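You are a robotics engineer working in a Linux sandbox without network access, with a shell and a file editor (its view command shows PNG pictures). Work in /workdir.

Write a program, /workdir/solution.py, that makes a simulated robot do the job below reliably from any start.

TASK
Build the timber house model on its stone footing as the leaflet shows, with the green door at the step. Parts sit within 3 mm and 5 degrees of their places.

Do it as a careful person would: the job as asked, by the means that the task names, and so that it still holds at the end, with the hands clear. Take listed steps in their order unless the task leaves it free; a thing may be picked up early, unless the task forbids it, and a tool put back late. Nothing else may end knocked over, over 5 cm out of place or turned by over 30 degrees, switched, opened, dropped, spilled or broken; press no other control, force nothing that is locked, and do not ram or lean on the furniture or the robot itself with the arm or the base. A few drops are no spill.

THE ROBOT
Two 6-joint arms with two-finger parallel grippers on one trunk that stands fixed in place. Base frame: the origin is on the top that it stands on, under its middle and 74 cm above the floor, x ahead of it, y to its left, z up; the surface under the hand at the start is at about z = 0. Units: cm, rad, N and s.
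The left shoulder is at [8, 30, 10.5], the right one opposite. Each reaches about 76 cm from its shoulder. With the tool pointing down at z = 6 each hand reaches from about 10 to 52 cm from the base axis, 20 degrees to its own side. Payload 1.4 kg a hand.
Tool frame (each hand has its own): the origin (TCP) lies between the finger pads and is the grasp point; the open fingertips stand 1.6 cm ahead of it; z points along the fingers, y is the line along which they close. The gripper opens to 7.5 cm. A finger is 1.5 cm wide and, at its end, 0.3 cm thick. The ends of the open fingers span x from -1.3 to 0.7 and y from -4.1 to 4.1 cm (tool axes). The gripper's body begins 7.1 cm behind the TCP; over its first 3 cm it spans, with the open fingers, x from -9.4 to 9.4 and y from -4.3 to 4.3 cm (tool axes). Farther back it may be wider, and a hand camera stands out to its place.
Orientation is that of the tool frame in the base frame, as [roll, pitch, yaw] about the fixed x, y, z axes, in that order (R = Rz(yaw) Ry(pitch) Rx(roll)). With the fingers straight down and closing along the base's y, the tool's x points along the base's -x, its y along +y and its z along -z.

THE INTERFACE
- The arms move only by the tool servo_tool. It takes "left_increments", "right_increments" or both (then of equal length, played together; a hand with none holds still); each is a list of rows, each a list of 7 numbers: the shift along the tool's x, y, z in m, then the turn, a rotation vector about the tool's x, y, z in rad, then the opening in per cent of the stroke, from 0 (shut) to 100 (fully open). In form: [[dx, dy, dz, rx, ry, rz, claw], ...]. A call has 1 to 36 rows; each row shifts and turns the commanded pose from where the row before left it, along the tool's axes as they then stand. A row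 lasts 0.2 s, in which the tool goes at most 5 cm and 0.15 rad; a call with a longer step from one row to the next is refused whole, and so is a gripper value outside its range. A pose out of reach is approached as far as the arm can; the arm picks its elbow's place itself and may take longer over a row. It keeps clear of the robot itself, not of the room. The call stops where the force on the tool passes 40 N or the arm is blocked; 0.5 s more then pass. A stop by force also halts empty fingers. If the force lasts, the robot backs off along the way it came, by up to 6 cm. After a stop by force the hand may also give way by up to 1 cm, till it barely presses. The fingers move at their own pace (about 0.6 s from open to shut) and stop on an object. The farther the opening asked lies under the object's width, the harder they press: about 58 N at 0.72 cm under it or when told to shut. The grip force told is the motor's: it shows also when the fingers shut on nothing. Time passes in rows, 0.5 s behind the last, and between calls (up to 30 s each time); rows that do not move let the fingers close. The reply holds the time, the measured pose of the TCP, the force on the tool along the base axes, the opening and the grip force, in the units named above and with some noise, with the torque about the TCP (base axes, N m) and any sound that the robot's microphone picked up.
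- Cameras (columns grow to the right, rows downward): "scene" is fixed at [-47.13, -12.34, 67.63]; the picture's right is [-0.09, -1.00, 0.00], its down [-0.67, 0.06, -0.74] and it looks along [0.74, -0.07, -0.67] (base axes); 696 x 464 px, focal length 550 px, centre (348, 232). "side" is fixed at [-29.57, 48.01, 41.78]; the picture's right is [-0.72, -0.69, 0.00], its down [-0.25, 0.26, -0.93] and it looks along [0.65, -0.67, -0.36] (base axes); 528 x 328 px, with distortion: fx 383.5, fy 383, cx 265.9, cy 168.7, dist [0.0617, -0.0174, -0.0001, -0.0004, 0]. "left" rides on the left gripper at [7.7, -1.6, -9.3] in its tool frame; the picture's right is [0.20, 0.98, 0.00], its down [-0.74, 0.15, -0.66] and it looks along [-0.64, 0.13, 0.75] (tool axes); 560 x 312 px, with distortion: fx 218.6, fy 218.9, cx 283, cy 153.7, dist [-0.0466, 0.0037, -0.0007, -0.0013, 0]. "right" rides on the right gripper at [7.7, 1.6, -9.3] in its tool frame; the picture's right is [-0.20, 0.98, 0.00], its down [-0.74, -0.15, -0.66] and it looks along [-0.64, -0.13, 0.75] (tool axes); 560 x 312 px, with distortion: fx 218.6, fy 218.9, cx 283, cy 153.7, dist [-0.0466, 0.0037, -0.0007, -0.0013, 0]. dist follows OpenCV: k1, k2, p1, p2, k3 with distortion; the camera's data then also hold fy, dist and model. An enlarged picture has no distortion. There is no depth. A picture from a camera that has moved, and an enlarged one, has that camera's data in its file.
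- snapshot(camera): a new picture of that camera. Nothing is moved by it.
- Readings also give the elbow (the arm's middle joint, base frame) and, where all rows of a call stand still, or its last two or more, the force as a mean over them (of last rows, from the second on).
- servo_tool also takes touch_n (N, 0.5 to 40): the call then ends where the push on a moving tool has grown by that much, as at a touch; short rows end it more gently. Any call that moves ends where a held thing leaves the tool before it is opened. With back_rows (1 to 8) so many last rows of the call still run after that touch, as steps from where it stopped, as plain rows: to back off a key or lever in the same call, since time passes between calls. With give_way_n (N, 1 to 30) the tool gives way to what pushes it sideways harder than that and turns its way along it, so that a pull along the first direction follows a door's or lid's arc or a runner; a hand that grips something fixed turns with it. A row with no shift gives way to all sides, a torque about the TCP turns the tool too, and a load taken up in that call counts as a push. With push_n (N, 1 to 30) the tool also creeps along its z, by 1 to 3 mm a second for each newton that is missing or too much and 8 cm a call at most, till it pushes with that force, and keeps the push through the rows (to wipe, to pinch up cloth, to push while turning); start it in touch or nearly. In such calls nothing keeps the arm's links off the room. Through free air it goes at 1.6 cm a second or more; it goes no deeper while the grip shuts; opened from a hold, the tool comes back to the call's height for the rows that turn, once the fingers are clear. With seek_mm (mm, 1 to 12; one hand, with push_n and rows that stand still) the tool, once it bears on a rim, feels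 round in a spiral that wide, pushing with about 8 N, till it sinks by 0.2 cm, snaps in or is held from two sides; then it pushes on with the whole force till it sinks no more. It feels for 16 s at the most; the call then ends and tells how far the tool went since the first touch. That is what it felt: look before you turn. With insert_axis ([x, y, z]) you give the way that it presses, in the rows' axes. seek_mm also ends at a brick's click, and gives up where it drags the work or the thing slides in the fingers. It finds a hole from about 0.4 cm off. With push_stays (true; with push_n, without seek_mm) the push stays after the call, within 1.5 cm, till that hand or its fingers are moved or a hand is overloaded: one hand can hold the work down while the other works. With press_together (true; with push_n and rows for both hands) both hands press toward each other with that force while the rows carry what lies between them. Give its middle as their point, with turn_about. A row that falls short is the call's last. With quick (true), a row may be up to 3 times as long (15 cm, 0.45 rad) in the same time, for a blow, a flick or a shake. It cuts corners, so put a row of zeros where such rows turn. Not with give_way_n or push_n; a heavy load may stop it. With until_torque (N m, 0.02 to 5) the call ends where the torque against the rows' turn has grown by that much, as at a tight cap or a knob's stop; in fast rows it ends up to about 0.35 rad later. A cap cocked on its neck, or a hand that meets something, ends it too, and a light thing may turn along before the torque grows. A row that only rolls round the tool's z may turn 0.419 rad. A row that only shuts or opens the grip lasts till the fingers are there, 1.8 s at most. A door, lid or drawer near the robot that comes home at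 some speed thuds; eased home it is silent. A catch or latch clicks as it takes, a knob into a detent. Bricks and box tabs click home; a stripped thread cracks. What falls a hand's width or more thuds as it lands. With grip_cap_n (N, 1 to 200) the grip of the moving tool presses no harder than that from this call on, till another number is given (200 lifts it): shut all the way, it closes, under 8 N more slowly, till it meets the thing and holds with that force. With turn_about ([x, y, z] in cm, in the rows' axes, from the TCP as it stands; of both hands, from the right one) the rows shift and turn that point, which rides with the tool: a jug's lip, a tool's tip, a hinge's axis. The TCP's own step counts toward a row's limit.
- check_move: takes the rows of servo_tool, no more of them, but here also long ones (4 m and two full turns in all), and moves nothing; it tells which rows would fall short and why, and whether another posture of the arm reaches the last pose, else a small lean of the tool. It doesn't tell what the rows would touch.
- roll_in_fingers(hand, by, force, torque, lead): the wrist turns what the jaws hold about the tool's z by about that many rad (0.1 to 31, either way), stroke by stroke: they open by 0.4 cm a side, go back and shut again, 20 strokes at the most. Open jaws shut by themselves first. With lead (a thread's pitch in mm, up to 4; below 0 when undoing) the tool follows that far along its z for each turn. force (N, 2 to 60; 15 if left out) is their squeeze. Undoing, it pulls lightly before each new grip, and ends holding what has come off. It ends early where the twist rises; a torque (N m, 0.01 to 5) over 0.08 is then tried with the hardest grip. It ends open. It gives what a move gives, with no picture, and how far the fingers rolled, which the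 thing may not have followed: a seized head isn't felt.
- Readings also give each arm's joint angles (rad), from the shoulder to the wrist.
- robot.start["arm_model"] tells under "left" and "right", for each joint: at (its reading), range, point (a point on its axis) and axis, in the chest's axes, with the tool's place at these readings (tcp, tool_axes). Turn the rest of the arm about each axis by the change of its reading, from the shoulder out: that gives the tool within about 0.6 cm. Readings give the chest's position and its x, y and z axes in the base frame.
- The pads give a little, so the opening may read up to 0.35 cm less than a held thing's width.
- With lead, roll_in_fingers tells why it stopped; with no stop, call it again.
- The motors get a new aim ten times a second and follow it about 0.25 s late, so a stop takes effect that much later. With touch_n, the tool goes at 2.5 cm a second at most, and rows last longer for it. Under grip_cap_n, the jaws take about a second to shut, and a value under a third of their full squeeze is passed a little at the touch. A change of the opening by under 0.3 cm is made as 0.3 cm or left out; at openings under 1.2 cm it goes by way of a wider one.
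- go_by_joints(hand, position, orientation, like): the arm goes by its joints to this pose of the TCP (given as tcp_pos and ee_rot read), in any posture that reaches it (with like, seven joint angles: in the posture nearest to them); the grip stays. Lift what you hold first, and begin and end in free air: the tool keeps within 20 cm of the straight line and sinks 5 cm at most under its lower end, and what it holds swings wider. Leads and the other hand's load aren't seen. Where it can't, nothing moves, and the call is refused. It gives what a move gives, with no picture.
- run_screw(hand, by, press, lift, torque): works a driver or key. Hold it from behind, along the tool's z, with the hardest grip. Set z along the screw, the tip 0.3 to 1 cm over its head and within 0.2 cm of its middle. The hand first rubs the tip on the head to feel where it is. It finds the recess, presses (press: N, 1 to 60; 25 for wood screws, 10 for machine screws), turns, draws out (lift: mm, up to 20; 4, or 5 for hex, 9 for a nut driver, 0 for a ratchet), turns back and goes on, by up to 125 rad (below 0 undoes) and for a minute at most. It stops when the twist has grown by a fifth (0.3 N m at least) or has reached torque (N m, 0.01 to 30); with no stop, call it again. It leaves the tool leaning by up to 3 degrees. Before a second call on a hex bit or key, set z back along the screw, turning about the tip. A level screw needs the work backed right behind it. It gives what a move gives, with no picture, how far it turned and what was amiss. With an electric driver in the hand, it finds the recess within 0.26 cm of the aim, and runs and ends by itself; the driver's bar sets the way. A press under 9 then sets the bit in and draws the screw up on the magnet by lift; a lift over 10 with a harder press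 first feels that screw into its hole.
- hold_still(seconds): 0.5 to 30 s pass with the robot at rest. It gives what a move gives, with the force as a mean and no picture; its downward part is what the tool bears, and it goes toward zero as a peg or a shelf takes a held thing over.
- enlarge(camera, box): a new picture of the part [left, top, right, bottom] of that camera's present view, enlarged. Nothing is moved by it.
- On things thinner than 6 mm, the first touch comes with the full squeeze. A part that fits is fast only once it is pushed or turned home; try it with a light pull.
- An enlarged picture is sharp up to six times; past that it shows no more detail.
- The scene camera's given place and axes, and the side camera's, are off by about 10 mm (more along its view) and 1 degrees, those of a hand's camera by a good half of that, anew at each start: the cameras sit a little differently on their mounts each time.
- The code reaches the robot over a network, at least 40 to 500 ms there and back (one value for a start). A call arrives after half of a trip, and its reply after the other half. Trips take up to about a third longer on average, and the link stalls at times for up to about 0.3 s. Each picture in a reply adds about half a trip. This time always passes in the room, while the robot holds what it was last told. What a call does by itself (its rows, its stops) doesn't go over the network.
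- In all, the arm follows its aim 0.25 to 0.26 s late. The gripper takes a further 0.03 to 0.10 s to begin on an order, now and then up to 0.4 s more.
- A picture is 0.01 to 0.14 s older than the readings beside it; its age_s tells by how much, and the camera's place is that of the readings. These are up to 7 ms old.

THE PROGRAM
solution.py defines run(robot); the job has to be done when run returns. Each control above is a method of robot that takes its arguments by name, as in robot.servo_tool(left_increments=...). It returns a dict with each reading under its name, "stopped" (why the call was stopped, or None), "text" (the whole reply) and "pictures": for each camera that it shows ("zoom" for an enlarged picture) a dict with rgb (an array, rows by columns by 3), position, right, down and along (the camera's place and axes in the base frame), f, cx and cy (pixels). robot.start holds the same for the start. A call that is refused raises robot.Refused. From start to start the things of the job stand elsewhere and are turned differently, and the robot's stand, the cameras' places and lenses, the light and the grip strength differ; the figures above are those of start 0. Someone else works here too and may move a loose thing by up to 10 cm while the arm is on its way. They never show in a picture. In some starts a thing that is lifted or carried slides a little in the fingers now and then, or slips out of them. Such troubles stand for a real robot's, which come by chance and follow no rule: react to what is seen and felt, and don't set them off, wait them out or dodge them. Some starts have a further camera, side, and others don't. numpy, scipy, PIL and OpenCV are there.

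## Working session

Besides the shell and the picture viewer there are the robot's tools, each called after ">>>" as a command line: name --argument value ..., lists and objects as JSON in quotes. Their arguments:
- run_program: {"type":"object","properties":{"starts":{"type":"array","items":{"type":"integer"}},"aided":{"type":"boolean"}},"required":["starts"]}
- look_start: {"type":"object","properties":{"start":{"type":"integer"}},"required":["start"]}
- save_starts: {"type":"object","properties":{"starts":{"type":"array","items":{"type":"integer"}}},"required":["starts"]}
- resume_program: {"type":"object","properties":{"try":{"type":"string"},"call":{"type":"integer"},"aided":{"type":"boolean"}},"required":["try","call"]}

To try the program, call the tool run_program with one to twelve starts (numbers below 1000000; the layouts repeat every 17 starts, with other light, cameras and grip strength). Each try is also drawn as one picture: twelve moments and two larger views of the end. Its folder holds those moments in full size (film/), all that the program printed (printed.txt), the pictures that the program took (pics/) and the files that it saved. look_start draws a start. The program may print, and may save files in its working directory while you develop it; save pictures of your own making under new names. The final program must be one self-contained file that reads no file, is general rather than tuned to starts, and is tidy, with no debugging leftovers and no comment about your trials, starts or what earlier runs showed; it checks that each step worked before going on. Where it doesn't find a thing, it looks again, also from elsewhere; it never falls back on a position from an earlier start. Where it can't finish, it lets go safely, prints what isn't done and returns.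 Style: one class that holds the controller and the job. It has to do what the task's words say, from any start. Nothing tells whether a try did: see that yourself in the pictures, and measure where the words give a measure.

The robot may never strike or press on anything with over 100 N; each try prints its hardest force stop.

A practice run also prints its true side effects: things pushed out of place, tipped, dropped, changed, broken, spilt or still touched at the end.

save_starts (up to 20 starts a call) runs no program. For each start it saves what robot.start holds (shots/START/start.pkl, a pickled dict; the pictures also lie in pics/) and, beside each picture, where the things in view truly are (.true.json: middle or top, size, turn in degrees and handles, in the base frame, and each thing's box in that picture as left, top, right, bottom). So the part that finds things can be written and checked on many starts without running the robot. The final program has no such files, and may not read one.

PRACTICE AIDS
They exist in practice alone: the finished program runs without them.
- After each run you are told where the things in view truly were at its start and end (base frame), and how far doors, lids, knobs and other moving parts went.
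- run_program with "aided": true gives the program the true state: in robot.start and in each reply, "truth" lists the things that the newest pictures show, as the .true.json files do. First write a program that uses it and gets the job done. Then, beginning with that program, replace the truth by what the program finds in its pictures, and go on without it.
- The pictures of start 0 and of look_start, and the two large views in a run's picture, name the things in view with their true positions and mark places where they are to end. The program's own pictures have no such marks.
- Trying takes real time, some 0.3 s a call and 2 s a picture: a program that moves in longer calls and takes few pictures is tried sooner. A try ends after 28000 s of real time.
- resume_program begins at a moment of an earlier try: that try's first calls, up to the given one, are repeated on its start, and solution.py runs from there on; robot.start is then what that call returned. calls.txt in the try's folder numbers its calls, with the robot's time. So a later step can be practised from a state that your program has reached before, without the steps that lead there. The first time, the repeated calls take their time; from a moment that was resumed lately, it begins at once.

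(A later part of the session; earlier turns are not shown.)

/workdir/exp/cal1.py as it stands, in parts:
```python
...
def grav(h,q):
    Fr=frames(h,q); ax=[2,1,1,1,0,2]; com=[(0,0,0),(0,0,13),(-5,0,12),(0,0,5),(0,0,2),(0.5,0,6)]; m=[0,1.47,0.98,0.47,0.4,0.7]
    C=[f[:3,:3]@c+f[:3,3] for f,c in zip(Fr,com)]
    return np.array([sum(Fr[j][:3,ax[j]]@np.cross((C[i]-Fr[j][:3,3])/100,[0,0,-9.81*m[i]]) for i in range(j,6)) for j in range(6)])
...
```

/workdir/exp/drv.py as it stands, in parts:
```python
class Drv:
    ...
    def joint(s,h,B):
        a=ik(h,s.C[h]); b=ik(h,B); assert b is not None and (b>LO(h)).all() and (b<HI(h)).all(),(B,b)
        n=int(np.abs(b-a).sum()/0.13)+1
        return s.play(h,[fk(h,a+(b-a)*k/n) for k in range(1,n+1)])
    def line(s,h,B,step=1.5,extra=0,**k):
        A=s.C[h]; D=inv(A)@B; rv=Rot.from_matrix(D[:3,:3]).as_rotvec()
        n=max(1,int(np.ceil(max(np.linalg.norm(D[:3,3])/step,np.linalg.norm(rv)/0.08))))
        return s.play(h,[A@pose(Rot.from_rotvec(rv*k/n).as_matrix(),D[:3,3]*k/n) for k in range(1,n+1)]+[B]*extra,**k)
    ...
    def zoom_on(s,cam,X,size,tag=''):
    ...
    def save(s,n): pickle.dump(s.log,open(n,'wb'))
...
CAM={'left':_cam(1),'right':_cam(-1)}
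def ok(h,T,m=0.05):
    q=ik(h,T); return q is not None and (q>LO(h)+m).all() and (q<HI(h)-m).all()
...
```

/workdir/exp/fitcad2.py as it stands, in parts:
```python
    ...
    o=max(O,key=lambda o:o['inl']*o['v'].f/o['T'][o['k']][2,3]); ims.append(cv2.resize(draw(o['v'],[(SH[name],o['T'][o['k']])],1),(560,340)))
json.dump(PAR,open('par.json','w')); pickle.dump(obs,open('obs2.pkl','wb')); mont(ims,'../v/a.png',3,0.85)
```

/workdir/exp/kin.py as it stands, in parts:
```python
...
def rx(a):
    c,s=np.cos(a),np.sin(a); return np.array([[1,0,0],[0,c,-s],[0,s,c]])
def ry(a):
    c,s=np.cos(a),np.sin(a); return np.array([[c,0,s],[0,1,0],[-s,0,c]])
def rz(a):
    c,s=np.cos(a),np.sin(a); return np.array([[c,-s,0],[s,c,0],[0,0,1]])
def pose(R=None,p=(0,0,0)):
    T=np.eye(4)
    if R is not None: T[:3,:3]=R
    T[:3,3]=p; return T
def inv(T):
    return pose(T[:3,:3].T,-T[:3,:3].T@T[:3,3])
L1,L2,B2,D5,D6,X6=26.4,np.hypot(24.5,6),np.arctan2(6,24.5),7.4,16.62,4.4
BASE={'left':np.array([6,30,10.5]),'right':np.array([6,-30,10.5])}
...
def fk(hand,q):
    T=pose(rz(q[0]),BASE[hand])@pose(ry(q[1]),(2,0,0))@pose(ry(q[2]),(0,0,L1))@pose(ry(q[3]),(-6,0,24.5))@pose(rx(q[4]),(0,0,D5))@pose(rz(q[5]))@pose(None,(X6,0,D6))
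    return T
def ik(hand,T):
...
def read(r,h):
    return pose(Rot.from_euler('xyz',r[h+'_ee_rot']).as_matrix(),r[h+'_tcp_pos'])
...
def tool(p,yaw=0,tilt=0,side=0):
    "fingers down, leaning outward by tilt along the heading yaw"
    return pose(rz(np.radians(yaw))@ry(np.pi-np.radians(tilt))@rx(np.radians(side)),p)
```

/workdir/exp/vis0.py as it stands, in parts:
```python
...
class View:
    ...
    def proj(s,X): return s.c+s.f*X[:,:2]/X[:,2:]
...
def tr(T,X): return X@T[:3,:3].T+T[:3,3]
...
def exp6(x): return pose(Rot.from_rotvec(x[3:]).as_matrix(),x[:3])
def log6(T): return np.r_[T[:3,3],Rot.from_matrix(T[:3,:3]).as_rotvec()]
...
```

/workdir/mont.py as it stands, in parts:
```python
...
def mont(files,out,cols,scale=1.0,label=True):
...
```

```bash
cd /workdir/exp; cat > cal5.py <<'E'
from cal1 import *
out=pickle.load(open('cal3.pkl','rb'))
def chain(h,q,g):
    S=[pose(None,BASE[h])@exp6(g[:6])@pose(rz(q[0])),pose(ry(q[1]),(2,0,0)),pose(ry(q[2]),(0,0,L1+g[6])),pose(ry(q[3]),(-6,0,24.5+g[7])),pose(rx(q[4]),(0,g[9],D5+g[8])),pose(rz(q[5]),(g[10],g[11],0))]
    T=np.eye(4)
    for s in S: T=T@s
    return T@pose(None,(X6,0,D6))
for run,res in out.items():
    LOG=pickle.load(open(f'../runs/{run}/log.pkl','rb'))
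    for h in ['right','left']:
        R=[r for r in res if r[0]==h]; Q=np.array([ik(h,r[2]@inv(CAM[h])) for r in R]); G=np.array([grav(h,q) for q in Q]); QC=np.array([ik(h,e['cmd'][h]) for e in LOG if e['cam']==h])
        W=[np.linalg.cholesky(np.linalg.inv(np.linalg.inv(r[4]['H'])*4+np.diag([.02,.02,.02,.001,.001,.001])**2)).T for r in R]
        for mode,(sb,sl,sg,sk) in enumerate([(1,1e-4,1e-5,1e-4),(1,.4,1e-5,1e-4),(1,1e-4,.02,1e-4),(1,1e-4,1e-5,1),(.02,.4,.02,1e-4)]):
            def err(x): return [log6(inv(r[6])@inv(chain(h,q+x[:6]+x[12:18]*g+x[30:36]*(q-Q.mean(0))+x[36:42]*(q-qc),x[18:30])@CAM[h]@exp6(x[6:12]))@r[3]@r[6]) for r,q,g,qc in zip(R,Q,G,QC)]
            sd=np.r_[[.05]*6,[.5]*3,[.012]*3,[.01]*6,[sb]*3,.005,.005,.001,[sl]*6,[sg]*6,[sk]*6]
            s=least_squares(lambda x:np.r_[np.ravel([w@e for w,e in zip(W,err(x*sd))]),x],np.zeros(42),loss='cauchy',max_nfev=25); x=s.x*sd
            E=np.array(err(x))*[10,10,10,57.3,57.3,57.3]
            print(run[4:],h[0],mode,'%.0f'%s.cost,'res',1.48*np.median(np.abs(E),0),*(['dq',x[:6]*57.3,'c',x[13:18]*57.3,'base',x[18:21],x[21:23]*57.3] if mode==0 else [x[24:30]] if mode==1 else [x[30:36]*57.3] if mode==2 else [x[36:42]] if mode==3 else []))
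E
time python3 cal5.py
```

```text
start5 r 0 34 res [0.37 0.84 0.4  0.11 0.07 0.21] dq [ 0.79 -0.83  0.95  2.76  1.5   1.06] c [ 0.05 -0.11  0.4   0.41  0.04] base [1.44 0.   0.02] [-0.53 -0.52]
start5 r 1 33 res [0.32 0.66 0.31 0.14 0.08 0.22] [-0.06 -0.09 -0.1   0.11 -0.07 -0.12]
start5 r 2 31 res [0.39 0.78 0.37 0.08 0.07 0.15] [-0.31 -0.08 -0.22 -0.47 -0.5  -0.11]
start5 r 3 22 res [0.4  0.55 0.41 0.14 0.1  0.09] [ 0.47  0.08  0.07  0.13 -0.02  0.13]
start5 r 4 48 res [2.04 0.5  0.37 0.19 0.16 0.18]
start5 l 0 30 res [0.47 0.35 0.17 0.1  0.1  0.17] dq [ 0.26 -0.76  0.09 -1.02  0.07 -2.7 ] c [0.08 0.02 0.05 0.78 0.04] base [-0.55 -0.09  0.06] [ 0.23 -0.56]
start5 l 1 29 res [0.34 0.34 0.24 0.07 0.11 0.16] [ 0.05 -0.17  0.13 -0.06  0.14 -0.02]
start5 l 2 27 res [0.36 0.33 0.2  0.08 0.07 0.11] [-0.44 -0.28 -0.05  0.03 -0.54 -0.  ]
start5 l 3 28 res [0.45 0.34 0.15 0.09 0.1  0.15] [ 0.16  0.04  0.    0.01 -0.01  0.13]
start5 l 4 35 res [0.43 0.38 0.31 0.1  0.18 0.16]
start7 r 0 31 res [0.58 0.47 0.45 0.22 0.13 0.21] dq [ 0.2  -1.12 -0.55  0.77  0.12  0.66] c [ 0.07 -0.01  0.2   0.3   0.04] base [ 0.04  0.19 -0.15] [-0.39 -0.19]
start7 r 1 28 res [0.46 0.65 0.39 0.18 0.13 0.19] [-0.18 -0.18  0.    0.05 -0.04 -0.34]
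start7 r 2 27 res [0.6  0.41 0.36 0.18 0.07 0.14] [-0.65  0.05 -0.22 -0.61 -0.41 -0.13]
start7 r 3 26 res [0.43 0.49 0.31 0.19 0.07 0.09] [ 0.54  0.06  0.08  0.17  0.13 -0.02]
start7 r 4 25 res [0.62 0.56 0.37 0.12 0.1  0.12]
start7 l 0 24 res [0.37 0.23 0.3  0.16 0.13 0.23] dq [ 0.08 -1.12  1.48  1.92 -1.03  1.58] c [ 0.07 -0.02  0.31  0.49  0.09] base [ 1.19 -0.56  0.25] [ 0.25 -0.33]
start7 l 1 21 res [0.36 0.28 0.34 0.13 0.16 0.21] [-0.07 -0.23 -0.08 -0.02  0.08 -0.1 ]
start7 l 2 18 res [0.32 0.24 0.18 0.06 0.1  0.11] [-0.58  0.06 -0.19 -0.13 -0.51 -0.08]
start7 l 3 19 res [0.36 0.2  0.24 0.12 0.12 0.1 ] [0.4  0.03 0.02 0.05 0.13 0.15]
start7 l 4 39 res [0.38 0.33 0.34 0.18 0.14 0.35]
start10 r 0 35 res [1.38 0.64 0.43 0.11 0.15 0.25] dq [ 0.44 -1.01  0.27  2.16  0.1   0.74] c [0.06 0.08 0.21 0.18 0.04] base [ 1.24 -0.11  0.4 ] [-0.83 -0.33]
start10 r 1 33 res [1.16 0.59 0.37 0.1  0.17 0.25] [-0.15 -0.08 -0.13  0.07 -0.09 -0.05]
start10 r 2 32 res [1.29 0.5  0.35 0.08 0.16 0.15] [-0.29 -0.03 -0.2  -0.45 -0.27 -0.13]
start10 r 3 21 res [0.61 0.4  0.24 0.12 0.1  0.08] [ 0.45  0.08  0.03  0.01 -0.01  0.15]
start10 r 4 45 res [1.11 0.63 0.34 0.16 0.18 0.19]
start10 l 0 59 res [0.96 0.46 0.39 0.38 0.37 0.26] dq [ 0.68 -1.23  1.56  2.53  0.03  1.53] c [ 0.1  -0.02  0.65  0.7   0.05] base [ 1.47 -0.55  0.37] [ 0.29 -0.19]
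start10 l 1 55 res [0.69 0.38 0.52 0.43 0.31 0.2 ] [-0.08 -0.36  0.02 -0.14  0.12 -0.19]
start10 l 2 56 res [0.99 0.5  0.42 0.27 0.42 0.18] [-0.41 -0.01 -0.22 -0.42 -0.8  -0.05]
start10 l 3 55 res [0.64 0.5  0.34 0.36 0.42 0.18] [0.22 0.11 0.05 0.1  0.07 0.14]
start10 l 4 72 res [1.1  0.98 1.21 0.38 0.42 0.45]
real	2m17.264s
user	3m13.198s
sys	0m0.778s
```

```bash
cd /workdir
cat > exp/e5.py <<'E'
def run(robot):
    d=Drv(robot); h='left'; S=np.array(robot.start['pictures']['scene']['position']); d.last=robot.start['pictures']; rng=np.random.default_rng(1)
    d.joint(h,tool([26,40,22],20,20)); d.joint('right',tool([26,-24,20],10,15))
    for ax,sg in [(1,1),(0,-1),(2,1)]:
        best=None
        for k in range(3000):
            p=np.array([rng.uniform(22,36),rng.uniform(28,50),rng.uniform(24,40)]); v=(S-p)/np.linalg.norm(S-p)
            R=Rot.from_rotvec(v*rng.uniform(-np.pi,np.pi)).as_matrix()@Rot.align_vectors([v],[np.eye(3)[ax]*(sg if ax!=1 else rng.choice([-1,1]))])[0].as_matrix(); T=pose(R,p)
            if ok(h,T,0.15):
                c=np.abs(ik(h,T)-ik(h,d.C[h])).sum()
                if best is None or c<best[0]: best=(c,T)
        if best is None: print('none',ax); continue
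        T=fk(h,ik(h,best[1])); d.joint(h,T); d.line(h,T,extra=2); d.zoom_on('scene',(T@[0,0,-7,1])[:3],27,'g%d'%ax)
    d.joint(h,tool([26,40,22],20,20))
    d.save('log.pkl')
E
cat exp/kin.py exp/drv.py exp/e5.py > solution.py
```

```text
(no output)
```

>>> run_program --starts '[8]'

```text
start 8: the program ran to its end; ended at 32 s after 12 calls; force stops 0; side effects: none; picture: runs/009_start8/film.png
truly, at the start (base frame, cm): stone footing middle [37.2, 15.1, 1.3], turned -85.0 degrees; corner post middle [34.5, 34.0, 4.9], turned -72.0 degrees; corner post middle [20.2, 27.1, 4.9], turned 6.0 degrees; corner post middle [20.3, 35.4, 4.9], turned -111.0 degrees; corner post middle [14.6, 39.4, 4.9], turned 16.0 degrees; window wall middle [44.0, 38.6, 3.9], turned 4.0 degrees; end wall middle [44.4, 33.2, 3.9], turned 4.0 degrees; end wall middle [43.6, 44.1, 3.9], turned 4.0 degrees; door wall middle [43.2, 49.6, 3.9], turned 4.0 degrees; wall plate middle [19.1, -0.8, 0.5], turned -81.0 degrees; wall plate middle [24.5, -6.6, 0.5], turned -95.0 degrees; gable middle [40.1, 0.6, 2.3], turned -96.0 degrees; gable middle [38.8, -8.1, 2.3], turned -56.0 degrees; ridge beam middle [29.6, -8.6, 2.6], turned -100.0 degrees; roof middle [41.6, -22.6, 3.2], turned -88.0 degrees; chimney middle [22.4, -22.0, 1.5], turned -110.0 degrees
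truly, at the end (base frame, cm): stone footing middle [37.2, 15.1, 1.3], turned -85.0 degrees; corner post middle [34.5, 34.0, 4.9], turned -72.0 degrees; corner post middle [20.2, 27.1, 4.9], turned 6.0 degrees; corner post middle [20.3, 35.4, 4.9], turned -111.0 degrees; corner post middle [14.6, 39.4, 4.9], turned 16.0 degrees; window wall middle [44.0, 38.6, 3.9], turned 4.0 degrees; end wall middle [44.4, 33.2, 3.9], turned 4.0 degrees; end wall middle [43.6, 44.1, 3.9], turned 4.0 degrees; door wall middle [43.2, 49.6, 3.9], turned 4.0 degrees; wall plate middle [19.1, -0.8, 0.5], turned -81.0 degrees; wall plate middle [24.5, -6.6, 0.5], turned -95.0 degrees; gable middle [40.1, 0.6, 2.3], turned -96.0 degrees; gable middle [38.8, -8.1, 2.3], turned -56.0 degrees; ridge beam middle [29.6, -8.6, 2.6], turned -100.0 degrees; roof middle [41.6, -22.6, 3.2], turned -88.0 degrees; chimney middle [22.4, -22.0, 1.5], turned -110.0 degrees
```

```bash
cd /workdir/exp; cat > grip.py <<'E'
from vis0 import *
import sys,glob; sys.path.insert(0,'..'); from mont import mont
L=pickle.load(open(sorted(glob.glob('../runs/*start8/log.pkl'))[-1],'rb')); ims=[]
g=((np.arange(256)/255)**0.5*255).astype('uint8')
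for e in L:
    v=View(e['pic']); T=inv(v.T)@read(e['read'],'left'); ax=int(e['tag'][1]); a,b={1:(0,2),0:(1,2),2:(0,1)}[ax]; s=22
    A,B=np.meshgrid(np.arange(-12*s,12*s)/s,(np.arange(-26*s,4*s) if ax!=2 else np.arange(-12*s,12*s))/s); X=np.zeros(A.shape+(3,)); X[...,a]=A; X[...,b]=B
    if ax==2: X[...,2]=-7
    if ax==0: X[...,0]=-4
    U=v.proj(tr(T,X.reshape(-1,3))).reshape(A.shape+(2,)).astype(np.float32); im=cv2.LUT(cv2.remap(v.rgb[...,::-1].copy(),U[...,0],U[...,1],cv2.INTER_CUBIC),g)
    for k in range(-12,13,2): cv2.line(im,((k+12)*s,0),((k+12)*s,2000),(0,200,0) if k else (0,0,255),1); cv2.putText(im,str(k),((k+12)*s+2,12),0,.4,(0,0,255))
    o=26 if ax!=2 else 12
    for k in range(-26,13,2): cv2.line(im,(0,(k+o)*s),(2000,(k+o)*s),(0,200,0) if k else (0,0,255),1); cv2.putText(im,str(k),(2,(k+o)*s-2),0,.4,(0,0,255))
    ims.append(im)
mont(ims,'../v/a.png',3)
E
python3 grip.py
```

```text
(no output)
```

View /workdir/v/a.png

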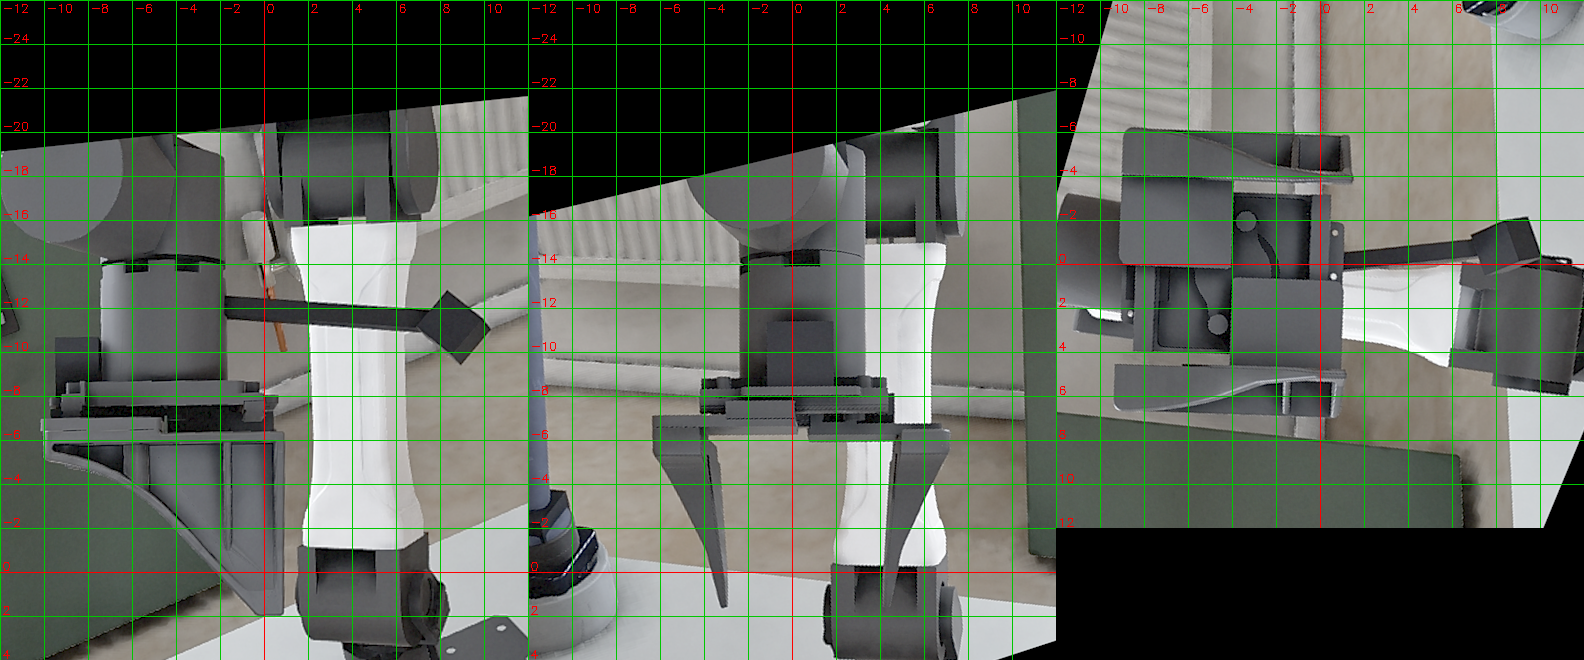

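```bash
cd /workdir && ls -la . exp runs v | head -120
```

```text
.:
total 48
drwxr-xr-x  8 agent agent 4096 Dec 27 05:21 .
drwxr-xr-x 22 root  root  4096 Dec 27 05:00 ..
drwxr-xr-x  2 agent agent 4096 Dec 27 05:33 exp
-rw-r--r--  1 agent agent  779 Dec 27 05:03 mont.py
drwxr-xr-x  2 agent agent 4096 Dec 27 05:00 pics
drwxr-xr-x 16 agent agent 4096 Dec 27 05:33 runs
drwxr-xr-x 27 agent agent 4096 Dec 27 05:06 shots
-rw-r--r--  1 agent agent 6688 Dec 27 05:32 solution.py
drwxr-xr-x  3 agent agent 4096 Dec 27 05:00 start0
drwxr-xr-x  2 agent agent 4096 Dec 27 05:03 v

exp:
total 1478544
drwxr-xr-x 2 agent agent      4096 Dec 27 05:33 .
drwxr-xr-x 8 agent agent      4096 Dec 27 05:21 ..
-rw-r--r-- 1 agent agent      4533 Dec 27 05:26 cad0.py
-rw-r--r-- 1 agent agent 352171785 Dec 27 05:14 cal0.pkl
-rw-r--r-- 1 agent agent      1797 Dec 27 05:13 cal0.py
-rw-r--r-- 1 agent agent      2478 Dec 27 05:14 cal1.py
-rw-r--r-- 1 agent agent      1857 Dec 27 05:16 cal2.py
-rw-r--r-- 1 agent agent 352401013 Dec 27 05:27 cal3.pkl
-rw-r--r-- 1 agent agent       457 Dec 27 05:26 cal3.py
-rw-r--r-- 1 agent agent      1278 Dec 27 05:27 cal4.py
-rw-r--r-- 1 agent agent      1658 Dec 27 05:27 cal5.py
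-rw-r--r-- 1 agent agent      3308 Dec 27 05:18 drv.py
-rw-r--r-- 1 agent agent      1862 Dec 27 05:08 e1.py
-rw-r--r-- 1 agent agent       936 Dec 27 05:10 e2.py
-rw-r--r-- 1 agent agent      3345 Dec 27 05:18 e3.py
-rw-r--r-- 1 agent agent      1114 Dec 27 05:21 e4.py
-rw-r--r-- 1 agent agent       985 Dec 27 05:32 e5.py
-rw-r--r-- 1 agent agent      2143 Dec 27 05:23 fitcad.py
-rw-r--r-- 1 agent agent      2502 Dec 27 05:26 fitcad2.py
-rw-r--r-- 1 agent agent      1098 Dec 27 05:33 grip.py
-rw-r--r-- 1 agent agent      2395 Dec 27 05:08 kin.py
-rw-r--r-- 1 agent agent 404667311 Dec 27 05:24 obs.pkl
-rw-r--r-- 1 agent agent 404672942 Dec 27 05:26 obs2.pkl
-rw-r--r-- 1 agent agent      1114 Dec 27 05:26 par.json
-rw-r--r-- 1 agent agent      7315 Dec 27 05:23 vis0.py

runs:
total 64
drwxr-xr-x 16 agent agent 4096 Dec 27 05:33 .
drwxr-xr-x  8 agent agent 4096 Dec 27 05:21 ..
drwxr-xr-x  4 agent agent 4096 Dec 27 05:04 002_start5
drwxr-xr-x  4 agent agent 4096 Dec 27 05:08 004_start5
drwxr-xr-x  4 agent agent 4096 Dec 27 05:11 005_start10
drwxr-xr-x  4 agent agent 4096 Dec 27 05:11 005_start5
drwxr-xr-x  4 agent agent 4096 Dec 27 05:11 005_start7
drwxr-xr-x  4 agent agent 4096 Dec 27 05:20 006_start5
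drwxr-xr-x  4 agent agent 4096 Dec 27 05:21 007_start13
drwxr-xr-x  4 agent agent 4096 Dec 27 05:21 007_start15
drwxr-xr-x  4 agent agent 4096 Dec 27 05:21 007_start5
drwxr-xr-x  4 agent agent 4096 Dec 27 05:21 007_start8
drwxr-xr-x  4 agent agent 4096 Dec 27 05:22 008_start13
drwxr-xr-x  4 agent agent 4096 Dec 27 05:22 008_start5
drwxr-xr-x  4 agent agent 4096 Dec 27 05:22 008_start8
drwxr-xr-x  4 agent agent 4096 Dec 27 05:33 009_start8

v:
total 5532
drwxr-xr-x 2 agent agent    4096 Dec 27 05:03 .
drwxr-xr-x 8 agent agent    4096 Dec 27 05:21 ..
-rw-r--r-- 1 agent agent 1183550 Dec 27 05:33 a.png
-rw-r--r-- 1 agent agent 2880344 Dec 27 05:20 b.png
-rw-r--r-- 1 agent agent 1587858 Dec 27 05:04 c.png
```

```bash
cd /workdir && cat exp/kin.py exp/drv.py
```

```text
import numpy as np, time, pickle
from scipy.spatial.transform import Rotation as Rot
def rx(a):
    c,s=np.cos(a),np.sin(a); return np.array([[1,0,0],[0,c,-s],[0,s,c]])
def ry(a):
    c,s=np.cos(a),np.sin(a); return np.array([[c,0,s],[0,1,0],[-s,0,c]])
def rz(a):
    c,s=np.cos(a),np.sin(a); return np.array([[c,-s,0],[s,c,0],[0,0,1]])
def pose(R=None,p=(0,0,0)):
    T=np.eye(4)
    if R is not None: T[:3,:3]=R
    T[:3,3]=p; return T
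def inv(T):
    return pose(T[:3,:3].T,-T[:3,:3].T@T[:3,3])
L1,L2,B2,D5,D6,X6=26.4,np.hypot(24.5,6),np.arctan2(6,24.5),7.4,16.62,4.4
BASE={'left':np.array([6,30,10.5]),'right':np.array([6,-30,10.5])}
def canon(hand,q7):
    s=-1 if hand=='left' else 1
    return np.array([s*q7[0],q7[1],q7[3],q7[4],s*(q7[5]-np.pi/2),s*q7[6]])
LO=lambda h: np.array([-3.019 if h=='left' else -2.583,-1.536,0.035,-1.536,-1.536,-2.059])
HI=lambda h: np.array([2.583 if h=='left' else 3.019,2.059,3.054,1.536,1.536,2.059])
def fk(hand,q):
    T=pose(rz(q[0]),BASE[hand])@pose(ry(q[1]),(2,0,0))@pose(ry(q[2]),(0,0,L1))@pose(ry(q[3]),(-6,0,24.5))@pose(rx(q[4]),(0,0,D5))@pose(rz(q[5]))@pose(None,(X6,0,D6))
    return T
def ik(hand,T):
    R=T[:3,:3]; W=T[:3,3]-R@[X6,0,D6]-BASE[hand]
    q1=np.arctan2(W[1],W[0]); M=rz(-q1)@R
    q5=-np.arcsin(np.clip(M[1,2],-1,1)); ph=np.arctan2(M[0,2],M[2,2])%(2*np.pi); q6=np.arctan2(M[1,0],M[1,1])
    r=np.hypot(W[0],W[1])-2-D5*np.sin(ph); h=W[2]-D5*np.cos(ph)
    c=(r*r+h*h-L1*L1-L2*L2)/(2*L1*L2)
    if abs(c)>1: return None
    e=np.arccos(c); q2=np.arctan2(r,h)-np.arctan2(L2*np.sin(e),L1+L2*c); q3=e+B2
    return np.array([q1,q2,q3,ph-q2-q3,q5,q6])
def read(r,h):
    return pose(Rot.from_euler('xyz',r[h+'_ee_rot']).as_matrix(),r[h+'_tcp_pos'])
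def rows_between(A,B,claw,step=2.0,turn=0.1,n=None):
    D=inv(A)@B; rv=Rot.from_matrix(D[:3,:3]).as_rotvec()
    n=n or max(1,int(np.ceil(max(np.linalg.norm(D[:3,3])/step,np.linalg.norm(rv)/turn))))
    P=[A@pose(Rot.from_rotvec(rv*k/n).as_matrix(),D[:3,3]*k/n) for k in range(n+1)]
    return rows_of(P,claw)
def rows_of(P,claw):
    out=[]
    for a,b in zip(P,P[1:]):
        d=inv(a)@b; out.append([float(x) for x in [*(d[:3,3]/100),*Rot.from_matrix(d[:3,:3]).as_rotvec(),claw]])
    return out
def tool(p,yaw=0,tilt=0,side=0):
    "fingers down, leaning outward by tilt along the heading yaw"
    return pose(rz(np.radians(yaw))@ry(np.pi-np.radians(tilt))@rx(np.radians(side)),p)
class Drv:
    def __init__(s,robot):
        s.robot=robot; s.r=robot.start; s.C={h:read(s.r,h) for h in BASE}; s.claw={h:100 for h in BASE}; s.log=[]
    def play(s,h,P,**k):
        rows=rows_of([s.C[h]]+P,s.claw[h])
        for i in range(0,len(rows),36):
            s.r=s.robot.servo_tool(**{h+'_increments':rows[i:i+36]},**k)
        s.C[h]=P[-1]
        if s.r['stopped']: print('STOP',s.r['stopped'])
        return s.r
    def joint(s,h,B):
        a=ik(h,s.C[h]); b=ik(h,B); assert b is not None and (b>LO(h)).all() and (b<HI(h)).all(),(B,b)
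        n=int(np.abs(b-a).sum()/0.13)+1
        return s.play(h,[fk(h,a+(b-a)*k/n) for k in range(1,n+1)])
    def line(s,h,B,step=1.5,extra=0,**k):
        A=s.C[h]; D=inv(A)@B; rv=Rot.from_matrix(D[:3,:3]).as_rotvec()
        n=max(1,int(np.ceil(max(np.linalg.norm(D[:3,3])/step,np.linalg.norm(rv)/0.08))))
        return s.play(h,[A@pose(Rot.from_rotvec(rv*k/n).as_matrix(),D[:3,3]*k/n) for k in range(1,n+1)]+[B]*extra,**k)
    def settle(s,h,B,n=2):
        for i in range(n):
            q=ik(h,read(s.r,h)); s.line(h,fk(h,ik(h,s.C[h])+ik(h,B)-q))
    def grip(s,h,c,**k):
        s.claw[h]=c; return s.play(h,[s.C[h]],**k)
    def pic(s,cam,box=None,tag=''):
        if box is None: r=s.robot.snapshot(camera=cam); p=r['pictures'][cam]
        else: r=s.robot.enlarge(camera=cam,box=[int(b) for b in box]); p=r['pictures']['zoom']
        s.log.append(dict(tag=tag,cam=cam,pic=p,truth=r.get('truth'),read={k:v for k,v in s.r.items() if k not in('pictures','truth','arm_model')},cmd={h:s.C[h].copy() for h in s.C}))
        return r
    def zoom_on(s,cam,X,size,tag=''):
        p=s.last[cam] if cam in('scene','side') else None
        if p is None:
            T=read(s.r,cam)@CAM[cam]; f,cx,cy,W,H=218.6,283,153.7,560,312
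        else:
            T=pose(np.array([p['right'],p['down'],p['along']]).T,p['position']); f,cx,cy=p['f'],p['cx'],p['cy']; H,W=p['rgb'].shape[:2]
        c=(inv(T)@[*X,1])[:3]; u,v=cx+f*c[0]/c[2],cy+f*c[1]/c[2]; hh=min(H/2,f*size/2/c[2]); ww=hh*W/H
        u=np.clip(u,ww,W-ww); v=np.clip(v,hh,H-hh)
        return s.pic(cam,[u-ww,v-hh,u+ww,v+hh],tag)
    def save(s,n): pickle.dump(s.log,open(n,'wb'))
def _cam(sg):
    R=np.array([[0.2*sg,0.98,0],[-0.74,0.15*sg,-0.66],[-0.64,0.13*sg,0.75]]).T
    u,_,vt=np.linalg.svd(R); return pose(u@vt,(7.7,-1.6*sg,-9.3))
CAM={'left':_cam(1),'right':_cam(-1)}
def ok(h,T,m=0.05):
    q=ik(h,T); return q is not None and (q>LO(h)+m).all() and (q<HI(h)-m).all()
def find_look(h,X,d,dist,zmin,dq=0,rng=np.random.default_rng(0),xmax=42):
    best=None; d=np.array(d,float); d/=np.linalg.norm(d)
    for k in range(1500):
        dd=d+rng.normal(size=3)*0.15*(k/500); dd/=np.linalg.norm(dd)
        r=np.array([rng.uniform(-.25,.25),rng.uniform(-.45,-.15),1]); r/=np.linalg.norm(r)
        R=Rot.from_rotvec(dd*rng.uniform(-np.pi,np.pi)).as_matrix()@Rot.align_vectors([dd],[r])[0].as_matrix()
        T=pose(R,np.array(X)-dd*dist)@inv(CAM[h])
        pts=np.array([[0,4,1.6,1],[0,-4,1.6,1],[9.4,2,-7,1],[9.4,-2,-7,1],[-9,4,-7,1],[-9,-4,-7,1]])@T.T
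        if pts[:,2].min()<zmin or pts[:,0].max()>xmax+3 or not ok(h,T,0.1): continue
        c=1-dd@d
        if best is None or c<best[0]: best=(c,T)
        if c<0.005: break
    return None if best is None else fk(h,ik(h,best[1])-dq)
```

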